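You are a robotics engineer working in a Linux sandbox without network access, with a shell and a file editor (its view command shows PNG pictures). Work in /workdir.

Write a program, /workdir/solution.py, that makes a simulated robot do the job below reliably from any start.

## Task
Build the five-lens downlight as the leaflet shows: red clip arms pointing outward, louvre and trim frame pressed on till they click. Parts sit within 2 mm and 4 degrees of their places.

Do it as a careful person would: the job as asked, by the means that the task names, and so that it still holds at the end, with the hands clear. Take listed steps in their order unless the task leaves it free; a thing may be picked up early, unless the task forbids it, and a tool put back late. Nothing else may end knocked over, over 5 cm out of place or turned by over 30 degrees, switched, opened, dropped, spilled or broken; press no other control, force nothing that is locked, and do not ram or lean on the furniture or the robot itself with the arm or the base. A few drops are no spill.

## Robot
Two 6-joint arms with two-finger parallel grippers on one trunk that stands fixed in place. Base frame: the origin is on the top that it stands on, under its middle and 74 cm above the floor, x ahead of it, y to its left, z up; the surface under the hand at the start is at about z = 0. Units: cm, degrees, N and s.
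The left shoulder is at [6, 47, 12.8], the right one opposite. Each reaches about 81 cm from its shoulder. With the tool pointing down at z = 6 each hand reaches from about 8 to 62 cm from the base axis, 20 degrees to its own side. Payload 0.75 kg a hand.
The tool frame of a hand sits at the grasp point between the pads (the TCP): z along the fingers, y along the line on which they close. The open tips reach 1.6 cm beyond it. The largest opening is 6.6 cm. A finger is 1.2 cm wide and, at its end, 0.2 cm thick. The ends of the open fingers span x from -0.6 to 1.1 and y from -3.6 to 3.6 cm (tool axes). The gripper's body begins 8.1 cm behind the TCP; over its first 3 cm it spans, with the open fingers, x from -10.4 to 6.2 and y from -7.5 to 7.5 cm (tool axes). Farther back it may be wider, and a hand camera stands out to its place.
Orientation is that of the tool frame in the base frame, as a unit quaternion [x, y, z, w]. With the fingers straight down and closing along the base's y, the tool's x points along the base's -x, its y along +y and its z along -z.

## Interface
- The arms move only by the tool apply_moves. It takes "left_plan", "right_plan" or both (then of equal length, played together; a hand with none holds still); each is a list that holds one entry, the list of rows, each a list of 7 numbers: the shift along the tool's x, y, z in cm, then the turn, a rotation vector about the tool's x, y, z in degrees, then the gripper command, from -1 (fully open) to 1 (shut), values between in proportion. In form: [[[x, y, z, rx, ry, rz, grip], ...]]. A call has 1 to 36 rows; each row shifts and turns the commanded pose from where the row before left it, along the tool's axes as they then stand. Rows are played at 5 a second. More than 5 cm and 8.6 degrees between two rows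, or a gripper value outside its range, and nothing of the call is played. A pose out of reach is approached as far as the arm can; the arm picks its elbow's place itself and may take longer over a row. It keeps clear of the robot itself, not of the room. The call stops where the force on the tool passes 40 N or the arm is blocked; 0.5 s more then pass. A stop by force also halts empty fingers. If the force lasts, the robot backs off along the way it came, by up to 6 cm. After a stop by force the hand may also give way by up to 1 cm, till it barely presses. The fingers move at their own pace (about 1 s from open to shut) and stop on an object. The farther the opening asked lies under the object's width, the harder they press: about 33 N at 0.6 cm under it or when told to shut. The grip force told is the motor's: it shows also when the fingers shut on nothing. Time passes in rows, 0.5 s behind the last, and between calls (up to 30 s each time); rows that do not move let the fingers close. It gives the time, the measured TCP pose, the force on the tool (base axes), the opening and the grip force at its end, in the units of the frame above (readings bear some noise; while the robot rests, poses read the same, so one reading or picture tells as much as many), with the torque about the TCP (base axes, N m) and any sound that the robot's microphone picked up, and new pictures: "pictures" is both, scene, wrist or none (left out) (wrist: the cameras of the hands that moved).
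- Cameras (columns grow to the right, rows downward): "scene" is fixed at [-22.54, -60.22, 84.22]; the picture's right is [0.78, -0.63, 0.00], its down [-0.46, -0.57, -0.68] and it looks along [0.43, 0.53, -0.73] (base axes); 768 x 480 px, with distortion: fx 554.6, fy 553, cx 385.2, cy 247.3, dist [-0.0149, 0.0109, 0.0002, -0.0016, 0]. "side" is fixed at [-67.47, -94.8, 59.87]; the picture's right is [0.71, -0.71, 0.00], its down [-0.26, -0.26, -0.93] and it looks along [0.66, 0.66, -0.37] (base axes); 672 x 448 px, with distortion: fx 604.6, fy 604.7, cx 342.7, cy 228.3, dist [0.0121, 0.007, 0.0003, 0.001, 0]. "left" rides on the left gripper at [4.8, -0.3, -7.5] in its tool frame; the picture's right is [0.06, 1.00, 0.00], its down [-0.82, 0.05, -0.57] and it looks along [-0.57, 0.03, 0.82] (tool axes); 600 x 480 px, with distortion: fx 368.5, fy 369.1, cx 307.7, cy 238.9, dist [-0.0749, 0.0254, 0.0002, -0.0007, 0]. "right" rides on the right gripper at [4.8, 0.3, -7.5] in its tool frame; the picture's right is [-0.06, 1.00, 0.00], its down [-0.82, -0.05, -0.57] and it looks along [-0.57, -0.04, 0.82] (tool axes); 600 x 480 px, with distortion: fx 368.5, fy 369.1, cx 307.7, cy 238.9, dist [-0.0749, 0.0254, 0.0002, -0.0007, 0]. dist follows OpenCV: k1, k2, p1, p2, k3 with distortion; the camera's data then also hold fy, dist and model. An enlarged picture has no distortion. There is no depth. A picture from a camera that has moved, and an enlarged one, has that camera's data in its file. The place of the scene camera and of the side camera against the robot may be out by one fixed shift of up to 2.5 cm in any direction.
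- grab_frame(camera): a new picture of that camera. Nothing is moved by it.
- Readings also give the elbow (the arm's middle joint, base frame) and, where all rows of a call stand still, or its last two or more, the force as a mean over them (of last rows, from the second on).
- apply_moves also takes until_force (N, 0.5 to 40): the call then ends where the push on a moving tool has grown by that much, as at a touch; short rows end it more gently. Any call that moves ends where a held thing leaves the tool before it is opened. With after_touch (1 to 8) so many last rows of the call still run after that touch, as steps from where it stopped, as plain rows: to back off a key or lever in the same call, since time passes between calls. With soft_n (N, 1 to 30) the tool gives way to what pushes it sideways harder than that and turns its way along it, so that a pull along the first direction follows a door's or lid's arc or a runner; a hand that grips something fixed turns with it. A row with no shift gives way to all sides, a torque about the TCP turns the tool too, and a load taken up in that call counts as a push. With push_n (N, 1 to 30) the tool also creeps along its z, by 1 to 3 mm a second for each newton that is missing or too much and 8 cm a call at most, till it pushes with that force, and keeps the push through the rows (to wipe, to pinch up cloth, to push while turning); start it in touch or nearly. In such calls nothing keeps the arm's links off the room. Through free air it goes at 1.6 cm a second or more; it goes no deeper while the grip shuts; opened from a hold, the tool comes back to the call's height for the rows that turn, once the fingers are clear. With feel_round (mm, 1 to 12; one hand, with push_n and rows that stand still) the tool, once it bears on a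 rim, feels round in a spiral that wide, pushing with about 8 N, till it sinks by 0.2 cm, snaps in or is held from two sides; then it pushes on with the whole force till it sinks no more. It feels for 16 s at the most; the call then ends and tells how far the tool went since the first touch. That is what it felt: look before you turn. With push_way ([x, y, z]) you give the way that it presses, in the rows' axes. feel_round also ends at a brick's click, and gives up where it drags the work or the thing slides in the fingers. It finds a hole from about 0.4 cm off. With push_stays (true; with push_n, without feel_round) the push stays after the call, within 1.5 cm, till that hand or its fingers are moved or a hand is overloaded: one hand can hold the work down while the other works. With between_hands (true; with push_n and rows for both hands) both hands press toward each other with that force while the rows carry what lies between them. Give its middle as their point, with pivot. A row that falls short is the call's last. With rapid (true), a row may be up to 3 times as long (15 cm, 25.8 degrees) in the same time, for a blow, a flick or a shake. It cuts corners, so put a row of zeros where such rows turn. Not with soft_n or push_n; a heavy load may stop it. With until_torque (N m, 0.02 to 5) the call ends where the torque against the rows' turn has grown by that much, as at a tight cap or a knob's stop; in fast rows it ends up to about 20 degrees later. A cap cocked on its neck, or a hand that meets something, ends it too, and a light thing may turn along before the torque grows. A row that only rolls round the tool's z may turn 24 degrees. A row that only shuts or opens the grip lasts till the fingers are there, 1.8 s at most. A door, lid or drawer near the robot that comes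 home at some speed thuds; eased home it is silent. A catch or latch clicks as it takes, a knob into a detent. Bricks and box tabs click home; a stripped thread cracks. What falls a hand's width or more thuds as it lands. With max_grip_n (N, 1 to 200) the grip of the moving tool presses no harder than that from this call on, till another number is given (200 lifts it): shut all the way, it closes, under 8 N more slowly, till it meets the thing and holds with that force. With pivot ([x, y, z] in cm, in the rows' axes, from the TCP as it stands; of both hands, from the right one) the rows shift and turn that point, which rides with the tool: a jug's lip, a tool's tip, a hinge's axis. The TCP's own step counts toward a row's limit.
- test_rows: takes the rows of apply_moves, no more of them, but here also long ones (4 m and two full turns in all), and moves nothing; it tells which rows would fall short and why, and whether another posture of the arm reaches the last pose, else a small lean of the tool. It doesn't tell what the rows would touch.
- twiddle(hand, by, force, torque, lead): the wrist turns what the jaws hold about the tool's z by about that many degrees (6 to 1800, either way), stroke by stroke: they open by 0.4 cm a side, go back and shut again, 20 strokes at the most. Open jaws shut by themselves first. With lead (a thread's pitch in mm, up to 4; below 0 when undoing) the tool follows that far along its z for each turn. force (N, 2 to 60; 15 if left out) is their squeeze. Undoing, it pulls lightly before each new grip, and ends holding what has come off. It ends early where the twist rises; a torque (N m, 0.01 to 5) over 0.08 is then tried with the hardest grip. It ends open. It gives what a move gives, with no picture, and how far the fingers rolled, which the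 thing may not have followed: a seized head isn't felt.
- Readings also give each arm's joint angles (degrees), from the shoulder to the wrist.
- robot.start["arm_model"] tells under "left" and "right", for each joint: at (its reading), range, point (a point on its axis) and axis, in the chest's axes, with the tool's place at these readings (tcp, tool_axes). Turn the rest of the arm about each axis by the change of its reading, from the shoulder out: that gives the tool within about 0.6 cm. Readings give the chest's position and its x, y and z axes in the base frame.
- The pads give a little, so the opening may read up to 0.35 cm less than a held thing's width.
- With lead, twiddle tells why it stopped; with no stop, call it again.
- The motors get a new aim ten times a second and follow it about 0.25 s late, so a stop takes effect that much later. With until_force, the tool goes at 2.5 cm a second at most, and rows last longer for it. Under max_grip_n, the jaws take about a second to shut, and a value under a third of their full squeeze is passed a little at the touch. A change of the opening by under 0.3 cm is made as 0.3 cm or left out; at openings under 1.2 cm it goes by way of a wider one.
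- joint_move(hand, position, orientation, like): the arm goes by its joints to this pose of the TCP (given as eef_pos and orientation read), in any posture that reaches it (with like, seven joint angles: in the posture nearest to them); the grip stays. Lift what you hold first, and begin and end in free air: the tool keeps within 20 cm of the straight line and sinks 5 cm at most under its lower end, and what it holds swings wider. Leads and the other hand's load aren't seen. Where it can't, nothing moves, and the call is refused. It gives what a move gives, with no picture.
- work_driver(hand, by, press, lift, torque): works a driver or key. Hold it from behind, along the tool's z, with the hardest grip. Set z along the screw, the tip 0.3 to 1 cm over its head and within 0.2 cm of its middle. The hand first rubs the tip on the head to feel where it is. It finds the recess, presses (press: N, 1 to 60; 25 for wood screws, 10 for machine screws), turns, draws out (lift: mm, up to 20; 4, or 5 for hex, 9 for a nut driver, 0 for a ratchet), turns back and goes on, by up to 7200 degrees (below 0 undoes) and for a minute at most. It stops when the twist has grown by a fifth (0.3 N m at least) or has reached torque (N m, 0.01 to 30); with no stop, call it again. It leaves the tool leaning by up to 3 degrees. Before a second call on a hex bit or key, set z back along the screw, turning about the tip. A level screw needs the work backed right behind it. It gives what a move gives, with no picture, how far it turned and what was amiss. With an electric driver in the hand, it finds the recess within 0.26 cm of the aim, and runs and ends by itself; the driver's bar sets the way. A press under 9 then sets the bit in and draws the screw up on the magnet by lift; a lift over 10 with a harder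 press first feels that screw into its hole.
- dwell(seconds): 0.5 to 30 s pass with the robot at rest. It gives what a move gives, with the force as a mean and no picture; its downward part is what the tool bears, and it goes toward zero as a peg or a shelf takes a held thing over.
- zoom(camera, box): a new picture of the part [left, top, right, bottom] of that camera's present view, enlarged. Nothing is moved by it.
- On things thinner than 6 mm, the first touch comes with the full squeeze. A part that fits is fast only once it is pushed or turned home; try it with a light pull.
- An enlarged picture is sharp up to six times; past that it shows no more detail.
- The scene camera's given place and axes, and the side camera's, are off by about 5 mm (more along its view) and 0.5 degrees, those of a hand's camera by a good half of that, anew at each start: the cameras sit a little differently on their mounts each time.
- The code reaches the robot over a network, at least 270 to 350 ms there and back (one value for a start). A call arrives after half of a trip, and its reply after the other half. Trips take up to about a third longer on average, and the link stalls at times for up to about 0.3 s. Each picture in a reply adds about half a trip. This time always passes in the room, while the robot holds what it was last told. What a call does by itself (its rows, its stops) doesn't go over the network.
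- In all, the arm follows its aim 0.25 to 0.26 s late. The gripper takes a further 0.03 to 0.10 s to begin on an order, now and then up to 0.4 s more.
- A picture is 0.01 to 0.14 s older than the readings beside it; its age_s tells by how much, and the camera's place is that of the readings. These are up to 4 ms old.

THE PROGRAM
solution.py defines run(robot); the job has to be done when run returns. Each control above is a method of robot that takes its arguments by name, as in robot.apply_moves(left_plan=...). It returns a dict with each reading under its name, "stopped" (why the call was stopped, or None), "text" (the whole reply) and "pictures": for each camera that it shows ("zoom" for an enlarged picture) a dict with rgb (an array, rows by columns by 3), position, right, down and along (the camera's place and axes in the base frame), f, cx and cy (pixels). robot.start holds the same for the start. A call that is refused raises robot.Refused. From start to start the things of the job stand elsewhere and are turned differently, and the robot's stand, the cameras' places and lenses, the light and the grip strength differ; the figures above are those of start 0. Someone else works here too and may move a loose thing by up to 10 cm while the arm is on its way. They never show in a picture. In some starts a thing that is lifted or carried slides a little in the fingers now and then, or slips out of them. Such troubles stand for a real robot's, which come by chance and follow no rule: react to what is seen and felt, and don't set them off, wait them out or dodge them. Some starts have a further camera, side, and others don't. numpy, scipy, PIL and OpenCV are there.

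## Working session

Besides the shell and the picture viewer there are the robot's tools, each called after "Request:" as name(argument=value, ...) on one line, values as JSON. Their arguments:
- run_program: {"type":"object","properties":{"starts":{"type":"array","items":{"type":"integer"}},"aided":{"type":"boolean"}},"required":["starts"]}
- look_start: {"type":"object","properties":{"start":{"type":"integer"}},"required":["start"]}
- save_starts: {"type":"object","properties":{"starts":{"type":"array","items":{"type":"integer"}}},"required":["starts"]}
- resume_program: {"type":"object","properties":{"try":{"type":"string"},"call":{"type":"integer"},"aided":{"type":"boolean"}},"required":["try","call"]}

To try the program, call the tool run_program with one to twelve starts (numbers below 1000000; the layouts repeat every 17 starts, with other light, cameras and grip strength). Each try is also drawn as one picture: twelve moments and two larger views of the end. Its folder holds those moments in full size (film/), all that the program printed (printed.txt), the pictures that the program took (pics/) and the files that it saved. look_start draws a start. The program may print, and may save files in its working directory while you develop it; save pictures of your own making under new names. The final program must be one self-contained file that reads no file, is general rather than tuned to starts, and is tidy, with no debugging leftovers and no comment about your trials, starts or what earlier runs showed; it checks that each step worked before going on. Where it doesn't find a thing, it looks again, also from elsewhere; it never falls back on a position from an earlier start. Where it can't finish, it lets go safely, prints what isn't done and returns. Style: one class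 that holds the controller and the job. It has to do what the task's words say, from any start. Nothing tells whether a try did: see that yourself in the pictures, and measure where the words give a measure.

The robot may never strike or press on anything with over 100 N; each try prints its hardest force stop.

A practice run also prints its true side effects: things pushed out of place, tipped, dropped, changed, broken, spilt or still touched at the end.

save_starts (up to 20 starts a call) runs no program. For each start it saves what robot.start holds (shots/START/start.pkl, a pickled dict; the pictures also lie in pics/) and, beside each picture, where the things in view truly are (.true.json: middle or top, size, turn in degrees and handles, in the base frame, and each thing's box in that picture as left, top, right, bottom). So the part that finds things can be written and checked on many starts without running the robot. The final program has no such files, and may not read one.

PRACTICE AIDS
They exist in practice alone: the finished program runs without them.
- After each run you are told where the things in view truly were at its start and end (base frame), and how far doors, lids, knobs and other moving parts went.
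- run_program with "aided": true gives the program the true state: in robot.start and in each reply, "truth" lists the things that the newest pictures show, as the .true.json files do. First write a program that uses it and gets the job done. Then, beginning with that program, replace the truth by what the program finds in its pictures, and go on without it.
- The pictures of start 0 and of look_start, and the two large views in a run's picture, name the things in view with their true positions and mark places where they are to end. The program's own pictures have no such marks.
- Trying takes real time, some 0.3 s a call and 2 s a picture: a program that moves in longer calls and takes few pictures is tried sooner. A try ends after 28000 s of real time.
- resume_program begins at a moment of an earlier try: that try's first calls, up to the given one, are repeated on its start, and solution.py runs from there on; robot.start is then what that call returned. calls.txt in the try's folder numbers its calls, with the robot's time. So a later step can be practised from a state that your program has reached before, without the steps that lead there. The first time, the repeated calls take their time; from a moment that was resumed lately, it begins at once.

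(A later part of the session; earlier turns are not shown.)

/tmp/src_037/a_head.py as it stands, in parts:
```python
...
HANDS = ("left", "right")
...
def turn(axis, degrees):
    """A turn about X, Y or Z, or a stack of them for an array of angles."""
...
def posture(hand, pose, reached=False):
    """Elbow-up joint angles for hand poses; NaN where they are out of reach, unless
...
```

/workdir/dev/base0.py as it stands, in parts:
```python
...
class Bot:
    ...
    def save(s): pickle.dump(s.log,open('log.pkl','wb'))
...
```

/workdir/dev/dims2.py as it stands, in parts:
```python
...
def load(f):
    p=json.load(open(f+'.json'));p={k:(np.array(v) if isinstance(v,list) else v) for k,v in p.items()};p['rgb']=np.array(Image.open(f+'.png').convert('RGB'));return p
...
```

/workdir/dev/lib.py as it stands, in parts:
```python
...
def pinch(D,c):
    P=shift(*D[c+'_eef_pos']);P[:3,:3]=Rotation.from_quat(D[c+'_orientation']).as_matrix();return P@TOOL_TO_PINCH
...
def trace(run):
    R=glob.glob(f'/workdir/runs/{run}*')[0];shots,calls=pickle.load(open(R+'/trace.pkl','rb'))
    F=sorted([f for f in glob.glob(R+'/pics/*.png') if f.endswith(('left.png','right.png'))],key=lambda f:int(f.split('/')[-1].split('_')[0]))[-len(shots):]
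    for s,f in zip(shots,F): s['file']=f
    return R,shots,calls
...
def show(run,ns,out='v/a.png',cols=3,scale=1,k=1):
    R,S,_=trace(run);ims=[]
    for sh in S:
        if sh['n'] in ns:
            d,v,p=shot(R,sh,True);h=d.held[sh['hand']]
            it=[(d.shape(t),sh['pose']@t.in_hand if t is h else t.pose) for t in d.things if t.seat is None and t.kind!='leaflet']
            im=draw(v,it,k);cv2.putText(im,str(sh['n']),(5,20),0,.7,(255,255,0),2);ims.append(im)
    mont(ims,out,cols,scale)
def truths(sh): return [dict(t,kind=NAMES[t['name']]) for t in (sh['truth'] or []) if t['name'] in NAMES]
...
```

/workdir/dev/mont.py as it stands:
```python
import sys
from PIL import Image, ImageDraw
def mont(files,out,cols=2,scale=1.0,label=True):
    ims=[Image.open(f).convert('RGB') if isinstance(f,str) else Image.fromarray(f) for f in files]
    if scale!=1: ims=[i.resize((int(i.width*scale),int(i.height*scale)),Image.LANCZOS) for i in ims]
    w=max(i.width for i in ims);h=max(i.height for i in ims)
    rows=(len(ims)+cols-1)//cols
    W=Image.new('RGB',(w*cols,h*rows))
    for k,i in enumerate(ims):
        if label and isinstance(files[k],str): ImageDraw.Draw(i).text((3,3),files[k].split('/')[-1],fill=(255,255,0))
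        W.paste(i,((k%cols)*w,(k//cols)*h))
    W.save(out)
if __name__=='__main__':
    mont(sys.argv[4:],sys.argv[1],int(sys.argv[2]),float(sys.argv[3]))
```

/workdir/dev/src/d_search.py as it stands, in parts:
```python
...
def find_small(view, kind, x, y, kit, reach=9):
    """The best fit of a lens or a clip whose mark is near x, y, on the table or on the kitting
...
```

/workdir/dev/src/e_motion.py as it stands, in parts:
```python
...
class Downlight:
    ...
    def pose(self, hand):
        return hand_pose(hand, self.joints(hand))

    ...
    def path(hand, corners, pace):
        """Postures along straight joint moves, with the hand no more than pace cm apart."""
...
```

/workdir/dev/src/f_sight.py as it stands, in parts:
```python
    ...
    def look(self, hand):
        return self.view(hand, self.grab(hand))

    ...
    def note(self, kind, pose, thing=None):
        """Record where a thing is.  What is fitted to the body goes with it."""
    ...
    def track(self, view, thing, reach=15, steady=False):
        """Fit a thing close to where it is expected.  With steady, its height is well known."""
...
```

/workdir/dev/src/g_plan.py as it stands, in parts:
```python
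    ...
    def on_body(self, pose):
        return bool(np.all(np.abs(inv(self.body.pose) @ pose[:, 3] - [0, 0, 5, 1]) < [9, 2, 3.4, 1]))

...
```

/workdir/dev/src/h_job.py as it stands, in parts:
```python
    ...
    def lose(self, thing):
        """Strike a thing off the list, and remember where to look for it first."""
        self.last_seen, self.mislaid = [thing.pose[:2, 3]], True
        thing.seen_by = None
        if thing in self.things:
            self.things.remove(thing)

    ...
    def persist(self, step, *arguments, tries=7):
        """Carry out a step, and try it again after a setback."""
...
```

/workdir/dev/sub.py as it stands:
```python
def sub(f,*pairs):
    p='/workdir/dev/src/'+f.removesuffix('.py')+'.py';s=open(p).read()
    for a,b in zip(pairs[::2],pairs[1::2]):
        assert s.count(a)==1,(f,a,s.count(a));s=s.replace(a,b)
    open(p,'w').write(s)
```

View /workdir/v/a.png

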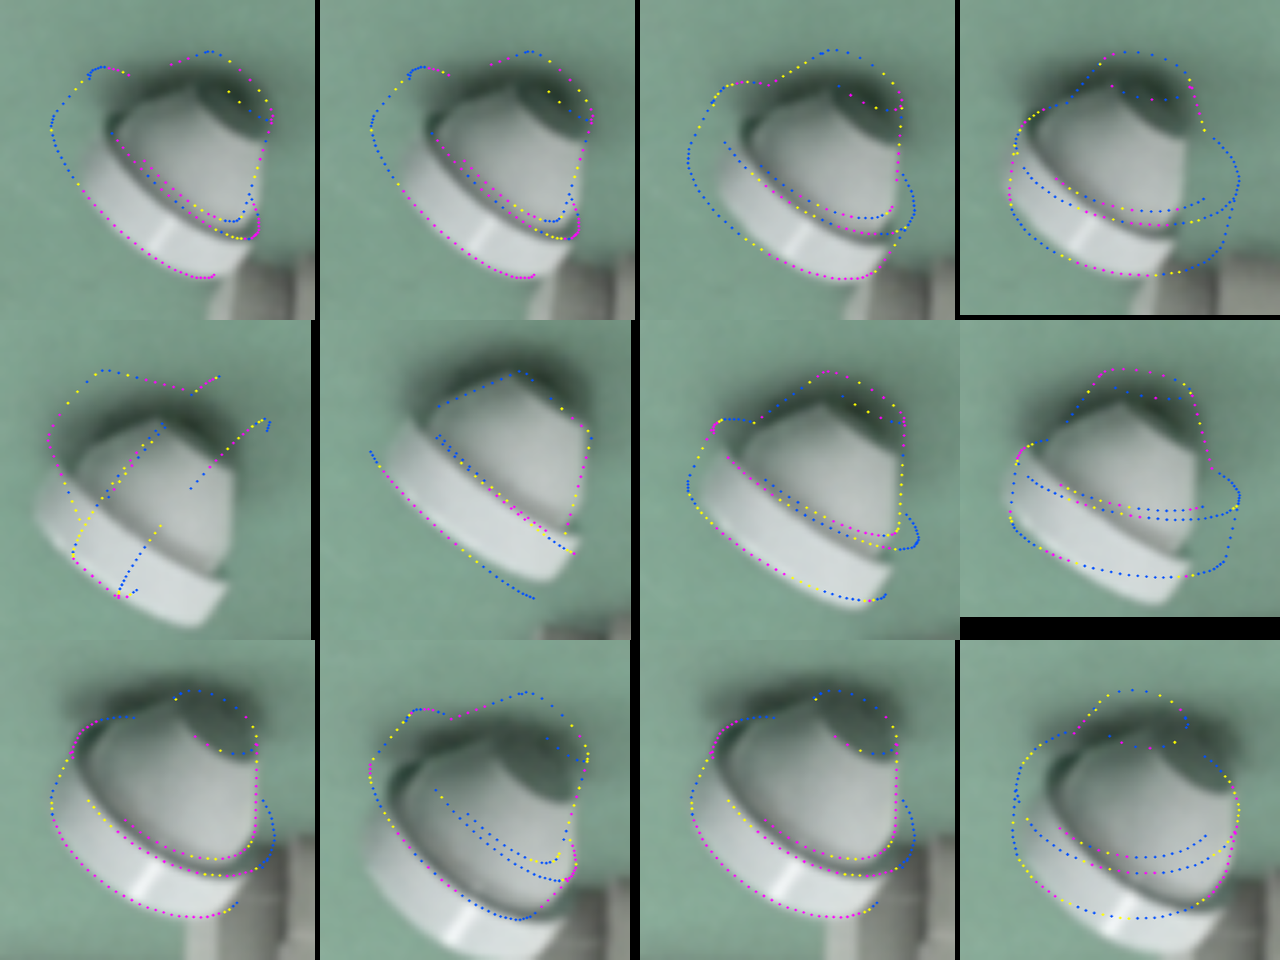

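```bash
cd /workdir; python3 - <<'E'
import sys;sys.path.insert(0,'dev')
from sub import sub
sub('d_search','def find_small(view, kind, x, y, kit, reach=9):','def find_small(view, kind, x, y, kit):',
'turn(Z, headings) @ lying, reach, under,','turn(Z, headings) @ lying, 9, under,')
sub('f_sight','''    def dropped(self, hand):''','''    def follow(self, view, thing, reach=15):
        """Note where a view shows a thing now.  It is lost if that is not close to where it was."""
        try:
            self.note(thing.kind, self.track(view, thing, reach), thing)
        except Setback:
            self.lose(thing)
            raise

    def dropped(self, hand):''')
sub('h_job','''                    self.lose(thing)
                    view = self.view(hand, self.state["pictures"][hand])
                    self.note(thing.kind, self.track(view, thing, 30), thing)
''','''                    self.follow(self.view(hand, self.state["pictures"][hand]), thing, 30)
''','''            self.note(kind, self.track(self.look(hand), thing), thing)
''','''            self.follow(self.look(hand), thing)
''','''        self.last_seen, self.mislaid = [thing.pose[:2, 3]], True
        thing.seen_by = None
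''','''        self.mislaid |= self.on_body(thing.pose)
        self.last_seen, thing.seen_by = [thing.pose[:2, 3]], None
''','''                self.last_seen = [self.pose(hand)[:2, 3]]
''','''                self.last_seen, self.mislaid = [self.pose(hand)[:2, 3]], True
''','best.support > 0.45 + doubt:','best.support > 0.45 + 1.6 * doubt:',
'''    def persist(self, step, *arguments, tries=7):''','''    def persist(self, step, *arguments, tries=9):''',
'if attempt == 4:','if attempt in (4, 7):')
E
grep -n "lose(" dev/src/*.py; awk '$1>=375 && $1<=445' runs/037_start83/log.txt | cut -c1-170 | grep -v "refit"
```

```text
dev/src/f_sight.py:210:            self.lose(thing)
dev/src/h_job.py:70:            self.lose(thing)
dev/src/h_job.py:77:    def lose(self, thing):
dev/src/h_job.py:91:            self.lose(part)
dev/src/h_job.py:253:                    self.lose(body)
dev/src/h_job.py:322:                self.lose(part)
dev/src/h_job.py:472:                self.lose(part)
375 690s   hold 0.54 0.54 [ 0.  0. -0. -0. -0. -0.]
375 690s   track body 0.72 [-0.23  0.1   0.    0.38  0.65 -0.17]
375 690s two sides [-0.23  0.1   0.    0.38  0.65 -0.17]
384 703s   hold 0.51 0.51 [ 0. -0. -0.  0. -0. -0.]
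384 703s entry [-0.    0.01 -1.31 -0.22 -0.06 -0.17]
390 711s   hold 0.53 0.53 [ 0. -0. -0.  0. -0. -0.]
390 711s lowered [-0.2   0.07  1.08  0.02 -0.27  0.01]
391 714s SETBACK the lens did not go in
392 716s == add lens
392 716s in hand [-0.14  0.03  0.52 -0.01 10.25 -0.  ] 2.21
395 719s   hold 0.54 0.54 [ 0.  0. -0.  0. -0.  0.]
395 719s   track body 0.77 [ 0.1   0.   -0.01 -0.34 -0.32  0.04]
397 722s   hold 0.55 0.55 [-0. -0. -0.  0. -0. -0.]
397 722s   track body 0.76 [ 0.   -0.07  0.02  0.01  0.07 -0.01]
399 726s   hold 0.53 0.53 [-0.  0. -0. -0. -0. -0.]
399 726s   track body 0.72 [-0.2   0.11 -0.01  0.46  0.4   0.1 ]
399 726s two sides [-0.2   0.11 -0.01  0.46  0.4   0.1 ]
405 736s   hold 0.53 0.53 [ 0. -0. -0.  0. -0. -0.]
405 736s entry [ 0.02  0.02 -1.42  0.52  0.16  0.09]
409 741s   hold 0.54 0.54 [-0.  0. -0.  0. -0. -0.]
409 741s lowered [-0.05  0.07  0.9   0.24  0.33  0.14]
410 744s SETBACK the lens did not go in
411 745s == add lens
411 745s in hand [-0.14  0.03  0.53 -0.01 10.27 -0.  ] 2.21
414 749s   hold 0.55 0.55 [-0. -0. -0.  0. -0.  0.]
414 749s   track body 0.75 [ 0.09 -0.04 -0.   -0.66 -0.36  0.03]
416 752s   hold 0.52 0.52 [-0. -0. -0.  0. -0.  0.]
416 752s   track body 0.75 [ 0.   -0.04 -0.01 -0.42 -0.11 -0.21]
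418 756s   hold 0.53 0.53 [-0.  0. -0. -0. -0. -0.]
418 756s   track body 0.72 [-0.14  0.1  -0.13  1.36  0.11  0.33]
418 756s two sides [-0.14  0.1  -0.13  1.36  0.11  0.33]
430 773s SETBACK the arm fell short
431 775s == add lens
431 775s in hand [-0.14  0.03  0.53 -0.02 10.28 -0.  ] 2.21
434 778s   hold 0.56 0.56 [-0.  0. -0.  0. -0. -0.]
434 778s   track body 0.76 [ 0.06  0.    0.05 -0.4   0.    0.01]
436 782s   hold 0.57 0.57 [-0. -0. -0.  0. -0.  0.]
436 782s   track body 0.75 [ 0.03 -0.03 -0.01  0.26 -0.12  0.01]
438 786s   hold 0.57 0.57 [-0.  0. -0. -0. -0. -0.]
438 786s   track body 0.68 [-0.23  0.13  0.04  0.63  0.82  0.07]
438 786s two sides [-0.23  0.13  0.04  0.63  0.82  0.07]
```

```bash
cd /workdir; awk '$1>=438 && $1<=470' runs/037_start83/log.txt | cut -c1-170 | grep -v "refit"; cat > /tmp/t1.py <<'E'
exec(open('/workdir/dev/lib.py').read())
R,S,C=trace('037_start83')
for n,k,o,aim in C:
    if 376<=n<=390 or 400<=n<=409 or 419<=n<=430:
        print(n,o.get('left_joint angles'),o.get('left_eef_pos'),o.get('left_wrist_force'),aim['left'])
show('037_start83',[384,390,405,409],cols=2)
for sh in S:
    if sh['n'] in (384,390,405,409): print(sh['n'],[(t['kind'],t['centre'],t['tilt'],t['yaw']) for t in truths(sh) if t['kind'] in('lens','body') ])
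E
python3 /tmp/t1.py | cut -c1-300
```

```text
438 786s   hold 0.57 0.57 [-0.  0. -0. -0. -0. -0.]
438 786s   track body 0.68 [-0.23  0.13  0.04  0.63  0.82  0.07]
438 786s two sides [-0.23  0.13  0.04  0.63  0.82  0.07]
449 801s   hold 0.53 0.53 [ 0. -0. -0.  0. -0. -0.]
449 801s entry [ 0.04  0.03 -1.4  -0.25 -0.17 -0.  ]
453 807s   hold 0.56 0.56 [-0.  0. -0. -0. -0. -0.]
453 807s lowered [-0.01 -0.05  0.73 -0.18 -0.6   0.11]
459 818s inspect 0.68
459 818s judge lens 0.66 1.0 [-0.01 -0.01 -0.06 -0.13 -0.09  0.  ]
459 818s    wedged 0.33 0.38 0.14 0.16
459 818s judge lens 0.68 1.0 [-0.01 -0.01 -0.07  0.17  0.06 -0.  ]
459 818s    wedged 0.4
459 818s judge lens 0.72 1.0 [-0.02 -0.01 -0.08  0.15 -0.04 -0.  ]
459 818s    wedged 0.39
459 818s judge lens 0.7 1.0 [-0.05 -0.01 -0.07  0.17 -0.06  0.  ]
459 818s    wedged 0.39
459 818s judge lens 0.71 1.0 [-0.05  0.01 -0.07  0.15 -0.1  -0.  ]
459 818s    wedged 0.37
459 818s == add clip
459 818s fetch clip left 43.5 [16.02 13.12  1.5 ]
463 827s grasp [  0.41   0.    -0.34 -61.56  -0.   169.14]
467 838s   track clip 0.84 [0.04 0.02 0.05 0.22 1.17 0.13]
376 [65.2, 42.4, 0.0, 54.1, 0.6, 73.5, 18.4] [30.05, -5.66, 7.82] [-4.7, 12.3, -0.5] [-61.56  37.14 -29.67   3.51  69.35 -18.  ]
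377 [65.2, 42.6, 0.0, 57.0, 0.6, 70.2, 18.4] [30.04, -5.56, 6.16] [-0.4, -0.5, 2.5] [-65.42  42.14 -36.99   4.02  73.43 -22.21]
378 [65.0, 43.2, 0.0, 56.9, 0.6, 70.8, 18.7] [30.12, -5.27, 5.6] [-3.6, 6.9, 0.1] [-64.82  42.78 -34.1    4.16  70.59 -22.34]
379 [65.1, 43.2, 0.0, 56.1, 0.6, 70.4, 18.7] [30.23, -5.76, 6.12] [-2.1, 3.9, -2.2] [-64.72  42.84 -34.03   4.17  70.48 -22.45]
380 [65.2, 43.2, 0.0, 56.3, 0.5, 70.4, 18.4] [30.17, -5.7, 6.01] [5.9, -11.5, 0.3] [-65.35  41.84 -35.04   4.16  70.24 -21.75]
381 [65.2, 43.1, 0.0, 56.3, 0.5, 71.2, 18.4] [30.06, -5.46, 5.98] [0.6, -1.9, -2.6] [-65.39  41.77 -34.28   4.16  70.64 -21.53]
382 [65.2, 43.1, 0.0, 55.8, 0.5, 71.1, 18.4] [30.15, -5.67, 6.29] [-2.8, 5.9, -2.2] [-65.39  41.72 -34.21   4.16  70.9  -22.11]
383 [65.2, 43.3, 0.0, 56.0, 0.5, 71.0, 18.8] [30.13, -5.61, 5.98] [1.1, 0.1, 3.0] [-65.4   41.97 -35.06   4.14  70.66 -22.3 ]
384 [65.2, 43.3, 0.0, 56.0, 0.5, 71.0, 18.8] [30.12, -5.6, 5.94] [0.2, -0.4, 2.5] [-65.4   43.12 -34.4    4.14  70.7  -22.47]
385 [65.2, 43.8, 0.0, 56.5, 0.6, 70.7, 18.7] [30.0, -5.48, 5.3] [-1.0, 0.7, 1.8] [-65.4   43.12 -34.4    4.14  70.7  -22.47]
386 [65.2, 43.8, 0.0, 56.5, 0.4, 70.7, 18.6] [30.11, -5.44, 5.24] [-5.6, 9.1, 0.0] [-65.4   43.38 -34.22   4.12  70.59 -21.92]
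387 [65.1, 43.9, 0.0, 56.0, 0.5, 70.2, 18.2] [30.27, -5.81, 5.45] [0.2, 1.8, 0.3] [-64.69  43.52 -34.64   4.13  70.28 -21.71]
388 [65.1, 43.9, 0.0, 56.4, 0.7, 70.7, 18.2] [30.06, -5.51, 5.16] [-1.1, 3.7, 0.3] [-65.02  43.55 -34.93   4.06  70.01 -21.55]
389 [65.2, 43.9, 0.0, 55.5, 0.6, 71.0, 18.5] [30.21, -5.77, 5.7] [-3.4, 7.8, -1.6] [-65.37  43.23 -34.28   4.05  70.44 -22.12]
390 [65.2, 43.9, 0.0, 55.4, 0.6, 71.0, 18.5] [30.21, -5.78, 5.72] [-3.1, 8.4, -1.8] [-65.08  42.8  -35.06   4.05  70.31 -22.34]
400 [65.1, 42.2, 0.0, 54.8, 0.8, 73.3, 18.1] [30.03, -5.46, 7.69] [-5.6, 13.3, -1.4] [-60.93  37.08 -29.02   3.45  68.94 -17.91]
401 [65.1, 42.5, 0.0, 57.9, 0.6, 69.7, 18.6] [30.02, -5.35, 5.78] [1.1, -1.7, 2.7] [-65.46  41.74 -35.92   3.97  72.84 -22.16]
402 [65.2, 42.5, 0.0, 57.9, 0.6, 69.7, 18.7] [30.03, -5.34, 5.78] [1.5, -1.4, -2.8] [-65.51  42.47 -33.08   4.2   69.99 -22.71]
403 [65.2, 42.5, 0.0, 57.6, 0.6, 69.7, 18.7] [30.09, -5.5, 6.02] [0.5, -1.3, -2.1] [-65.51  41.11 -33.32   4.22  69.75 -22.78]
404 [65.2, 42.5, 0.0, 57.5, 0.6, 69.5, 18.7] [30.1, -5.57, 6.05] [0.8, -3.3, -1.6] [-65.54  41.04 -33.56   4.23  69.51 -22.84]
405 [65.2, 42.5, 0.0, 57.5, 0.6, 69.5, 18.7] [30.1, -5.58, 6.07] [1.8, -1.5, -1.3] [-65.54  41.17 -33.59   4.23  69.41 -22.88]
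406 [65.2, 42.7, 0.0, 58.3, 0.5, 69.0, 19.2] [30.06, -5.44, 5.43] [-0.1, -0.3, 2.9] [-65.54  41.17 -33.59   4.23  69.41 -22.88]
407 [65.2, 43.0, 0.0, 58.3, 0.6, 68.7, 19.1] [30.05, -5.43, 5.09] [-1.0, 1.9, 2.3] [-65.33  42.59 -32.6    4.25  69.3  -22.96]
408 [65.2, 43.0, 0.0, 57.5, 0.5, 69.2, 18.9] [30.1, -5.62, 5.52] [-2.5, 6.1, -1.7] [-65.27  42.83 -32.69   4.24  69.01 -22.5 ]
409 [65.2, 43.0, 0.0, 57.5, 0.5, 69.2, 18.9] [30.11, -5.63, 5.55] [-2.2, 4.3, -2.1] [-65.21  41.65 -33.18   4.25  68.88 -22.23]
419 [65.3, 41.2, 0.0, 56.1, 1.1, 71.3, 18.2] [29.89, -5.79, 8.04] [-4.0, 11.9, -1.3] [-60.71  36.29 -28.14   2.74  67.85 -17.55]
420 [64.9, 41.4, 0.0, 56.7, 1.0, 71.5, 18.2] [30.15, -5.27, 7.42] [0.3, -2.9, 2.7] [-65.47  41.09 -35.29   3.75  71.5  -21.98]
421 [65.1, 41.4, 0.0, 56.8, 0.8, 71.2, 18.5] [30.03, -5.49, 7.43] [-2.6, 7.9, -0.6] [-64.68  41.29 -34.04   3.85  71.61 -22.23]
422 [65.1, 42.2, 0.0, 58.3, 0.8, 69.4, 18.5] [29.98, -5.35, 5.92] [0.2, 0.8, 3.7] [-65.33  41.07 -34.77   3.85  71.34 -22.31]
423 [65.2, 42.3, 0.0, 58.3, 0.4, 69.1, 19.1] [30.1, -5.36, 5.77] [-3.0, 10.0, 1.4] [-65.47  42.26 -32.67   4.12  69.47 -22.66]
424 [65.3, 42.3, 0.0, 57.1, 0.6, 69.3, 19.1] [30.14, -5.84, 6.46] [1.7, -4.5, -1.9] [-65.    42.31 -33.29   4.14  69.1  -22.71]
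425 [65.1, 42.7, 0.0, 57.2, 0.7, 69.4, 18.4] [30.23, -5.69, 6.01] [-0.3, -1.1, 2.5] [-65.53  40.92 -33.48   4.13  68.94 -22.27]
426 [65.1, 42.7, 0.0, 57.5, 0.6, 70.1, 18.4] [30.09, -5.34, 5.86] [-1.0, 3.9, -1.2] [-64.85  42.48 -33.09   4.17  69.22 -21.91]
427 [65.1, 42.7, 0.0, 57.1, 0.6, 69.7, 18.4] [30.2, -5.65, 6.1] [-0.3, 4.9, -2.2] [-65.44  41.49 -33.     4.16  69.55 -22.39]
428 [65.2, 42.7, 0.0, 57.2, 0.6, 69.6, 19.1] [30.09, -5.68, 6.0] [4.3, -8.5, -0.1] [-65.5   41.46 -33.93   4.13  69.25 -22.6 ]
429 [65.2, 42.7, 0.0, 57.8, 0.6, 69.5, 19.1] [29.99, -5.45, 5.69] [4.8, -11.6, 0.7] [-65.55  41.4  -33.     4.12  69.47 -22.8 ]
430 [65.0, 42.6, 0.0, 57.8, 0.7, 69.7, 18.3] [30.18, -5.31, 5.73] [-1.5, 0.4, -3.3] [-64.89  41.35 -32.95   4.12  69.66 -22.19]
384 [('body', [25.0, -3.9, 1.4], 0, 156.0), ('lens', [20.0, -1.6, 3.1], 0, 111.0), ('lens', [29.8, -6.0, 4.7], 1, 178.0), ('lens', [27.4, -4.9, 3.1], 0, 96.0), ('lens', [24.9, -3.8, 3.1], 0, 18.0), ('lens', [22.5, -2.7, 3.1], 0, 4.0)]
390 [('body', [25.0, -3.9, 1.4], 0, 156.0), ('lens', [20.0, -1.6, 3.1], 0, 111.0), ('lens', [29.9, -6.2, 4.4], 1, 178.0), ('lens', [27.4, -4.9, 3.1], 0, 96.0), ('lens', [24.9, -3.8, 3.1], 0, 18.0), ('lens', [22.5, -2.7, 3.1], 0, 4.0)]
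405 [('body', [25.0, -3.9, 1.4], 0, 156.0), ('lens', [20.0, -1.6, 3.1], 0, 111.0), ('lens', [29.8, -6.0, 4.8], 0, 178.0), ('lens', [27.4, -4.9, 3.1], 0, 96.0), ('lens', [24.9, -3.8, 3.1], 0, 18.0), ('lens', [22.5, -2.7, 3.1], 0, 4.0)]
409 [('body', [25.0, -3.9, 1.4], 0, 156.0), ('lens', [20.0, -1.6, 3.1], 0, 111.0), ('lens', [29.8, -6.0, 4.3], 0, 179.0), ('lens', [27.4, -4.9, 3.1], 0, 96.0), ('lens', [24.9, -3.8, 3.1], 0, 18.0), ('lens', [22.5, -2.7, 3.1], 0, 4.0)]
```

View /workdir/v/a.png

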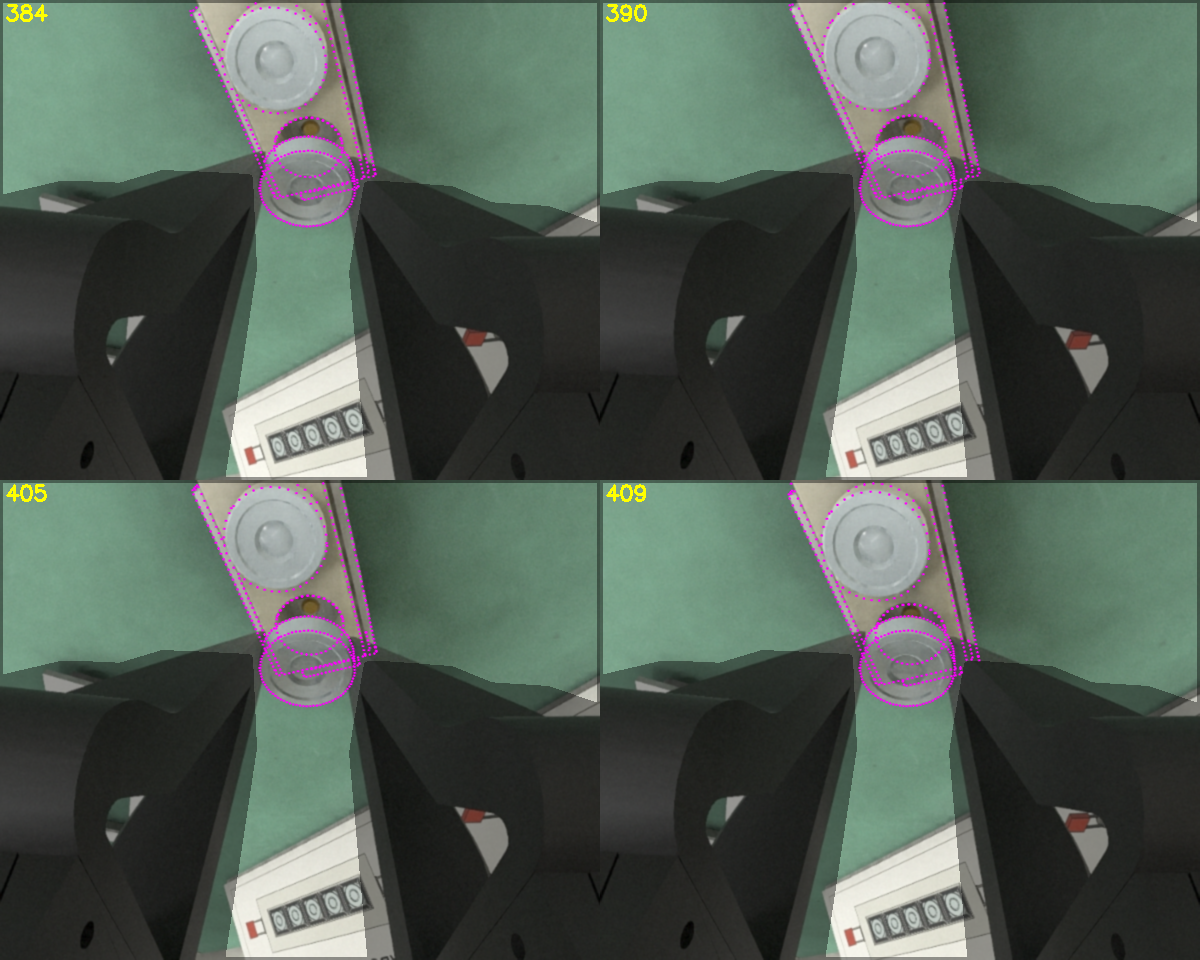

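```bash
cd /workdir; cat > /tmp/t5.py <<'E'
exec(open('/workdir/dev/lib.py').read())
ALL=[]
for run in sorted(glob.glob('runs/037_*')+glob.glob('runs/033_*')):
    try: shots,C=pickle.load(open(run+'/trace.pkl','rb'))
    except Exception: continue
    for h in HANDS:
        seq=[]
        for i,(n,k,o,aim) in enumerate(C[:-1]):
            if k in('apply_moves','joint_move'):
                seq.append((k,posture(h,pinch(o,h),True),C[i+1][3][h]-aim[h],np.array(o[h+'_wrist_force']),o['stopped']))
        obs=[[] for _ in range(6)];last=np.zeros(6);lag=np.zeros(6)
        for a,b in zip(seq,seq[1:]):
            dq=b[1]-a[1];dc=b[2]
            if b[0]!='apply_moves' or b[4] or np.abs(dc).max()>4 or abs(b[3][2])>9: last[:]=0;lag[:]=0;continue
            lag+=dc-dq
            for j in range(6):
                if abs(dq[j])>0.12 and dq[j]*dc[j]>0:
                    if last[j]==-np.sign(dq[j]): obs[j].append(lag[j]*np.sign(dq[j])/2);ALL.append((run,h,j,obs[j][-1],*b[1],dq[j]))
                    last[j]=np.sign(dq[j]);lag[j]=0
        print(run[5:],h[0],' | '.join('%.2f ±%.2f (%d)'%(np.median(o),np.std(o),len(o)) if o else '-' for o in obs))
pickle.dump(ALL,open('/tmp/band.pkl','wb'))
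E
python3 /tmp/t5.py
```

```text
033_start69 l 0.21 ±0.05 (52) | 0.58 ±0.14 (25) | 0.27 ±0.21 (50) | -0.05 ±0.04 (11) | -0.06 ±0.15 (31) | 0.16 ±0.12 (69)
033_start69 r 0.22 ±0.04 (17) | 0.61 ±0.15 (5) | 0.23 ±0.14 (15) | -0.05 ±0.05 (8) | -0.08 ±0.13 (17) | 0.14 ±0.11 (26)
033_start71 l 0.28 ±0.07 (11) | 0.56 ±0.14 (24) | 0.29 ±0.14 (44) | -0.05 ±0.09 (12) | -0.02 ±0.13 (34) | 0.20 ±0.12 (45)
033_start71 r 0.30 ±0.00 (1) | 0.40 ±0.02 (3) | 0.32 ±0.04 (3) | -0.07 ±0.00 (1) | 0.14 ±0.00 (1) | 0.03 ±0.03 (3)
033_start72 l 0.24 ±0.06 (21) | 0.63 ±0.15 (19) | 0.33 ±0.17 (44) | -0.07 ±0.04 (14) | -0.05 ±0.13 (33) | 0.17 ±0.13 (51)
033_start72 r 0.21 ±0.07 (10) | 0.40 ±0.17 (6) | 0.28 ±0.08 (11) | -0.03 ±0.06 (4) | -0.06 ±0.05 (5) | 0.11 ±0.13 (10)
033_start73 l 0.25 ±0.04 (14) | 0.54 ±0.20 (12) | 0.28 ±0.16 (27) | -0.06 ±0.07 (11) | -0.10 ±0.17 (25) | 0.14 ±0.15 (29)
033_start73 r - | - | - | - | - | -
033_start74 l 0.24 ±0.04 (24) | 0.63 ±0.15 (15) | 0.26 ±0.16 (51) | -0.08 ±0.04 (13) | -0.04 ±0.16 (28) | 0.14 ±0.11 (34)
033_start74 r 0.24 ±0.06 (15) | 0.67 ±0.11 (8) | 0.32 ±0.17 (31) | -0.06 ±0.06 (10) | -0.01 ±0.13 (29) | 0.19 ±0.13 (32)
033_start75 l 0.22 ±0.05 (31) | 0.66 ±0.11 (19) | 0.29 ±0.18 (38) | -0.09 ±0.05 (12) | -0.07 ±0.11 (29) | 0.09 ±0.11 (39)
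033_start75 r 0.23 ±0.05 (10) | 0.59 ±0.04 (7) | 0.29 ±0.14 (18) | -0.03 ±0.09 (12) | -0.08 ±0.12 (22) | 0.14 ±0.13 (30)
033_start76 l 0.28 ±0.05 (16) | 0.59 ±0.11 (15) | 0.33 ±0.13 (61) | -0.06 ±0.07 (14) | -0.05 ±0.15 (34) | 0.16 ±0.12 (59)
033_start76 r - | 0.62 ±0.00 (1) | 0.38 ±0.06 (5) | - | -0.28 ±0.00 (1) | 0.11 ±0.09 (5)
033_start77 l - | - | - | - | - | -
033_start77 r - | 0.69 ±0.00 (1) | 0.33 ±0.06 (6) | -0.07 ±0.00 (1) | - | 0.11 ±0.08 (2)
033_start78 l 0.19 ±0.04 (19) | 0.47 ±0.16 (12) | 0.21 ±0.13 (17) | 0.01 ±0.12 (4) | -0.06 ±0.12 (16) | 0.15 ±0.14 (29)
033_start78 r 0.22 ±0.06 (53) | 0.57 ±0.17 (21) | 0.22 ±0.17 (62) | -0.06 ±0.14 (17) | -0.03 ±0.15 (36) | 0.15 ±0.13 (58)
033_start79 l 0.22 ±0.06 (47) | 0.58 ±0.14 (16) | 0.23 ±0.16 (87) | -0.07 ±0.07 (23) | -0.06 ±0.11 (61) | 0.14 ±0.11 (64)
033_start79 r 0.31 ±0.06 (3) | 0.25 ±0.17 (6) | 0.24 ±0.15 (4) | -0.02 ±0.00 (1) | -0.07 ±0.11 (5) | 0.20 ±0.06 (4)
033_start80 l 0.23 ±0.05 (29) | 0.62 ±0.16 (12) | 0.33 ±0.12 (24) | -0.13 ±0.04 (6) | -0.07 ±0.10 (19) | 0.21 ±0.12 (23)
033_start80 r 0.28 ±0.04 (16) | 0.61 ±0.20 (17) | 0.28 ±0.12 (36) | -0.06 ±0.09 (12) | -0.08 ±0.13 (35) | 0.15 ±0.17 (44)
033_start81 l 0.20 ±0.05 (70) | 0.56 ±0.17 (17) | 0.25 ±0.13 (49) | -0.07 ±0.11 (15) | -0.07 ±0.12 (33) | 0.13 ±0.15 (52)
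033_start81 r 0.33 ±0.04 (6) | 0.45 ±0.12 (5) | 0.34 ±0.10 (29) | -0.06 ±0.09 (11) | -0.06 ±0.11 (26) | 0.17 ±0.11 (37)
037_start82 l 0.20 ±0.05 (39) | 0.58 ±0.14 (17) | 0.29 ±0.18 (33) | -0.09 ±0.06 (9) | -0.09 ±0.17 (19) | 0.17 ±0.14 (24)
037_start82 r 0.29 ±0.04 (14) | 0.63 ±0.14 (20) | 0.24 ±0.11 (37) | -0.09 ±0.09 (16) | -0.02 ±0.09 (29) | 0.18 ±0.11 (33)
037_start83 l 0.24 ±0.06 (18) | 0.50 ±0.17 (17) | 0.21 ±0.15 (64) | -0.07 ±0.04 (11) | -0.04 ±0.10 (36) | 0.16 ±0.12 (44)
037_start83 r 0.25 ±0.04 (11) | 0.52 ±0.11 (14) | 0.29 ±0.12 (37) | -0.06 ±0.06 (12) | -0.08 ±0.11 (24) | 0.16 ±0.12 (35)
037_start84 l 0.23 ±0.06 (29) | 0.48 ±0.18 (18) | 0.39 ±0.14 (40) | -0.07 ±0.03 (3) | -0.04 ±0.11 (34) | 0.18 ±0.09 (34)
037_start84 r 0.30 ±0.03 (12) | 0.40 ±0.17 (9) | 0.29 ±0.14 (34) | -0.09 ±0.03 (4) | -0.05 ±0.11 (13) | 0.21 ±0.09 (20)
037_start85 l 0.23 ±0.04 (4) | 0.32 ±0.09 (5) | 0.37 ±0.12 (7) | -0.07 ±0.00 (2) | 0.04 ±0.12 (3) | 0.09 ±0.06 (6)
037_start85 r 0.17 ±0.09 (9) | 0.28 ±0.26 (5) | 0.37 ±0.12 (12) | -0.08 ±0.17 (6) | -0.03 ±0.16 (10) | 0.10 ±0.15 (17)
037_start86 l 0.20 ±0.05 (44) | 0.48 ±0.18 (15) | 0.28 ±0.14 (34) | -0.09 ±0.08 (21) | -0.05 ±0.15 (27) | 0.13 ±0.12 (49)
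037_start86 r 0.23 ±0.04 (37) | 0.58 ±0.23 (13) | 0.26 ±0.11 (44) | -0.09 ±0.07 (5) | 0.01 ±0.13 (27) | 0.16 ±0.08 (41)
037_start88 l 0.24 ±0.04 (8) | 0.67 ±0.16 (20) | 0.29 ±0.11 (68) | -0.08 ±0.09 (9) | -0.06 ±0.09 (47) | 0.20 ±0.12 (43)
037_start88 r 0.23 ±0.08 (3) | 0.41 ±0.00 (1) | 0.33 ±0.08 (7) | -0.25 ±0.00 (1) | -0.05 ±0.08 (5) | 0.20 ±0.11 (5)
037_start89 l 0.23 ±0.03 (24) | 0.65 ±0.14 (17) | 0.37 ±0.17 (55) | -0.08 ±0.04 (13) | -0.06 ±0.14 (33) | 0.20 ±0.10 (27)
037_start89 r 0.23 ±0.04 (21) | 0.53 ±0.37 (6) | 0.17 ±0.15 (24) | -0.05 ±0.03 (6) | -0.09 ±0.19 (11) | 0.15 ±0.10 (19)
037_start90 l 0.28 ±0.06 (26) | 0.57 ±0.16 (16) | 0.26 ±0.15 (49) | -0.05 ±0.12 (25) | -0.06 ±0.16 (45) | 0.15 ±0.15 (45)
037_start90 r 0.26 ±0.05 (8) | 0.43 ±0.06 (3) | 0.20 ±0.15 (18) | -0.06 ±0.06 (7) | 0.02 ±0.11 (8) | 0.14 ±0.09 (17)
037_start91 l 0.26 ±0.04 (16) | 0.59 ±0.15 (18) | 0.30 ±0.14 (47) | -0.05 ±0.06 (14) | -0.02 ±0.14 (33) | 0.17 ±0.12 (38)
037_start91 r 0.24 ±0.04 (17) | 0.64 ±0.16 (15) | 0.29 ±0.13 (36) | -0.07 ±0.04 (5) | -0.07 ±0.16 (22) | 0.14 ±0.24 (23)
037_start92 l 0.23 ±0.04 (30) | 0.62 ±0.19 (17) | 0.33 ±0.15 (40) | -0.05 ±0.09 (5) | -0.08 ±0.12 (44) | 0.08 ±0.15 (26)
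037_start92 r 0.28 ±0.03 (5) | 0.56 ±0.11 (4) | 0.27 ±0.12 (15) | -0.08 ±0.05 (3) | 0.02 ±0.07 (7) | 0.15 ±0.09 (20)
037_start93 l 0.31 ±0.08 (27) | 0.58 ±0.14 (33) | 0.29 ±0.18 (92) | -0.07 ±0.10 (22) | -0.05 ±0.14 (69) | 0.18 ±0.13 (79)
037_start93 r 0.23 ±0.05 (3) | 0.53 ±0.07 (3) | 0.33 ±0.07 (9) | -0.04 ±0.00 (1) | 0.00 ±0.04 (3) | 0.20 ±0.06 (2)
037_start94 l 0.25 ±0.05 (22) | 0.56 ±0.20 (14) | 0.23 ±0.14 (33) | -0.06 ±0.04 (9) | 0.01 ±0.12 (15) | 0.19 ±0.07 (24)
037_start94 r 0.29 ±0.05 (8) | 0.59 ±0.14 (15) | 0.33 ±0.12 (37) | -0.08 ±0.00 (1) | -0.05 ±0.12 (22) | 0.12 ±0.10 (34)
```

```bash
cd /workdir; cat > /tmp/t6.py <<'E'
exec(open('/workdir/dev/lib.py').read())
rows=[]
for run in sorted(glob.glob('runs/037_*')+glob.glob('runs/033_*')+glob.glob('runs/032_*')):
    try: shots,C=pickle.load(open(run+'/trace.pkl','rb'))
    except Exception: continue
    for h in HANDS:
        seq=[]
        for i,(n,k,o,aim) in enumerate(C[:-1]):
            if k in('apply_moves','joint_move'):
                seq.append((k,posture(h,pinch(o,h),True),C[i+1][3][h]-aim[h],np.array(o[h+'_wrist_force']),o['stopped']))
        last=np.zeros(6);lag=np.zeros(6);ld=np.zeros(6)
        for a,b in zip(seq,seq[1:]):
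            dq=b[1]-a[1];dc=b[2]
            if b[0]!='apply_moves' or b[4] or np.abs(dc).max()>4 or abs(b[3][2])>9: last[:]=0;lag[:]=0;continue
            for j in range(6):
                if last[j] and abs(dc[j])>0.02: rows.append((j,last[j]*np.sign(dc[j]),(lag[j]+dc[j])*np.sign(dc[j]),dq[j]*np.sign(dc[j]),ld[j],b[1][2],abs(dc[j])))
                lag[j]+=dc[j]-dq[j]
                if abs(dq[j])>0.1 and dq[j]*dc[j]>0: last[j]=np.sign(dq[j]);lag[j]=0;ld[j]=abs(dq[j])
A=np.array(rows);np.save('/tmp/resp.npy',A)
im=np.full((2*420,6*320,3),255,np.uint8)
for j in range(6):
    for r,s in enumerate((1,-1)):
        ox,oy=j*320+40,r*420+340
        for g in np.arange(0,2.6,.5): cv2.line(im,(int(ox+g*110),oy+40),(int(ox+g*110),oy-290),(220,220,220));cv2.line(im,(ox,int(oy-g*110)),(ox+275,int(oy-g*110)),(220,220,220))
        cv2.line(im,(ox,oy),(ox+275,oy-275),(0,180,0))
        for a in A[(A[:,0]==j)&(A[:,1]==s)]:
            if -.3<a[2]<2.5 and -.4<a[3]<2.6: cv2.circle(im,(int(ox+a[2]*110),int(oy-a[3]*110)),1,(255,0,0) if a[5]<-25 else (0,0,255),-1)
        cv2.putText(im,'j%d %s'%(j,'same' if s>0 else 'reversed'),(ox,oy-300),0,.6,(0,0,0))
Image.fromarray(im).save('v/a.png')
E
python3 /tmp/t6.py
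```

```text
(no output)
```

View /workdir/v/a.png

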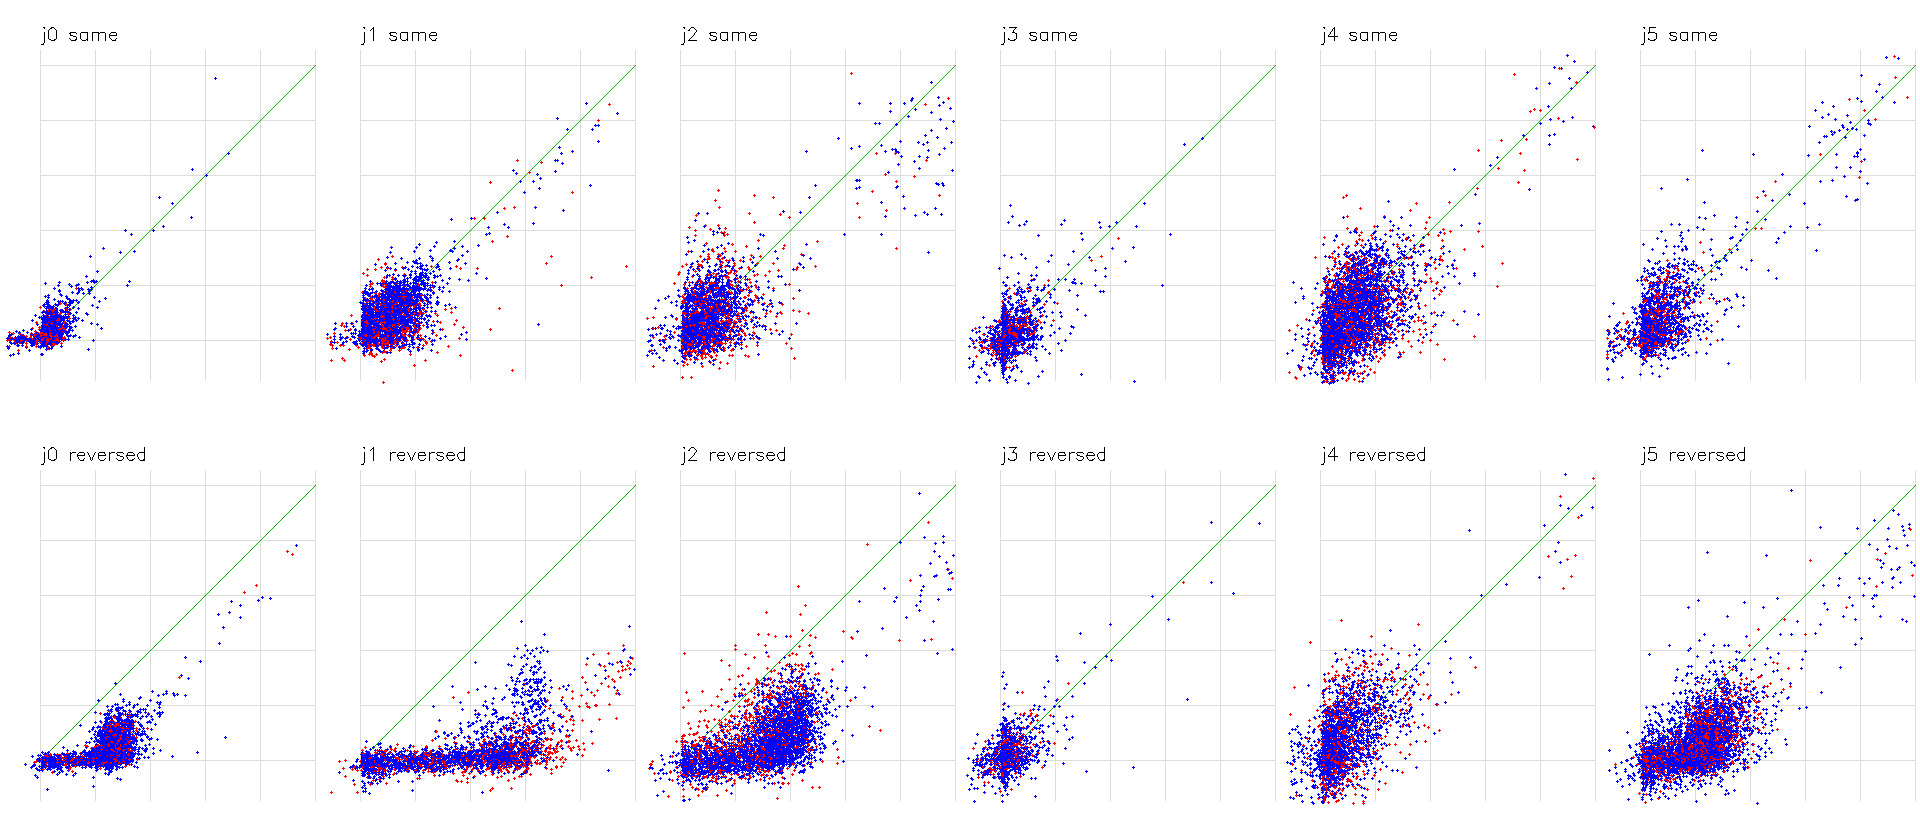

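```bash
cd /workdir; for r in runs/037_* runs/033_* runs/032_*; do grep -h -B6 "did not go in" $r/log.txt | grep "two sides\|entry\|lowered\|did not" | cut -c1-110 | tr '\n' '|' | sed "s/|/\n/g" | sed "s#^#${r:5} #"; done | grep -v "two sides" | head -70
```

```text
037_start83 384 703s entry [-0.    0.01 -1.31 -0.22 -0.06 -0.17]
037_start83 390 711s lowered [-0.2   0.07  1.08  0.02 -0.27  0.01]
037_start83 391 714s SETBACK the lens did not go in
037_start83 405 736s entry [ 0.02  0.02 -1.42  0.52  0.16  0.09]
037_start83 409 741s lowered [-0.05  0.07  0.9   0.24  0.33  0.14]
037_start83 410 744s SETBACK the lens did not go in
037_start83 780 1446s entry [ 0.04  0.09 -1.13  0.88 -0.49  0.04]
037_start83 785 1452s lowered [ 0.03 -0.14  0.95 -1.05  0.34  0.1 ]
037_start83 786 1455s SETBACK the trim did not go in
037_start84 691 1453s entry [-0.02  0.01 -1.64  0.2   0.04  0.15]
037_start84 697 1462s lowered [ 0.46  0.2   0.6   0.43 -0.95 -0.16]
037_start84 698 1466s SETBACK the clip did not go in
037_start86 540 1054s entry [ 0.01 -0.04 -1.66  0.17  0.06 -0.02]
037_start86 550 1070s lowered [ 0.27  0.08  0.27  0.01 -0.09  0.19]
037_start86 551 1075s SETBACK the clip did not go in
037_start88 481 886s entry [ 0.04  0.   -1.74 -0.21 -0.02  0.06]
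037_start88 487 894s lowered [0.01 0.03 1.24 0.1  0.03 0.06]
037_start88 488 898s SETBACK the clip did not go in
037_start90 164 325s entry [-0.05 -0.05 -1.31 -0.18  0.05 -0.03]
037_start90 171 333s lowered [ 0.14  0.03  0.35  0.28 -3.69 -0.09]
037_start90 172 336s SETBACK the carrier did not go in
037_start92 558 1066s entry [-0.13 -0.06 -1.79  0.04  0.02 -0.24]
037_start92 563 1075s lowered [-0.1   0.02  1.48  0.62 -9.76 -0.19]
037_start92 564 1080s SETBACK the clip did not go in
037_start94 195 426s entry [-0.03  0.03 -1.52 -0.05 -0.13  0.03]
037_start94 202 434s lowered [-0.17 -0.05  0.54  0.15  4.36 -0.12]
037_start94 203 437s SETBACK the board did not go in
033_start81 469 933s entry [-0.06 -0.14 -1.21  0.09  0.07 -0.13]
033_start81 476 942s lowered [ 0.19  0.14  0.94  0.44 -0.28 -0.02]
033_start81 477 945s SETBACK the lens did not go in
032_start60 167 394s entry [-0.    0.07 -1.56  0.58  0.28  0.07]
032_start60 174 404s lowered [-0.06  0.1   0.73 -0.34  3.23  0.26]
032_start60 175 408s SETBACK the board did not go in
032_start61 177 393s entry [-0.07  0.11 -1.49  0.43  0.52  0.01]
032_start61 184 402s lowered [ 0.35  0.03  0.59  0.18 -3.2   0.16]
032_start61 185 407s SETBACK the board did not go in
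032_start65 126 299s entry [ 0.07  0.19 -1.65  0.93  0.28  0.12]
032_start65 133 309s lowered [-0.05  0.06  0.98 -1.16 -0.15 -0.01]
032_start65 134 313s SETBACK the board did not go in
032_start65 155 342s entry [ 0.   -0.05 -1.68  0.25  0.1  -0.05]
032_start65 161 350s lowered [ 0.03 -0.02  1.   -0.43 -0.39  0.11]
032_start65 162 354s SETBACK the board did not go in
032_start65 176 374s entry [-0.01 -0.01 -1.51  0.02  0.05 -0.17]
032_start65 183 383s lowered [-0.03  0.08  0.96 -0.   -0.04 -0.22]
032_start65 184 387s SETBACK the board did not go in
032_start65 234 472s entry [-0.25 -0.09 -1.69  0.07 -0.13 -0.23]
032_start65 242 482s lowered [-0.04  0.07  0.93  0.23  0.27 -0.06]
032_start65 243 484s SETBACK the board did not go in
032_start65 287 611s entry [ 0.   -0.03 -1.47  0.13  0.04 -0.07]
032_start65 293 618s lowered [-0.06  0.05  0.93 -0.47 -0.09 -0.  ]
032_start65 294 622s SETBACK the board did not go in
032_start65 314 650s entry [-0.03  0.07 -1.6   0.13  0.17  0.11]
032_start65 321 659s lowered [ 0.01  0.08  0.93  0.11 -0.05  0.3 ]
032_start65 322 663s SETBACK the board did not go in
```

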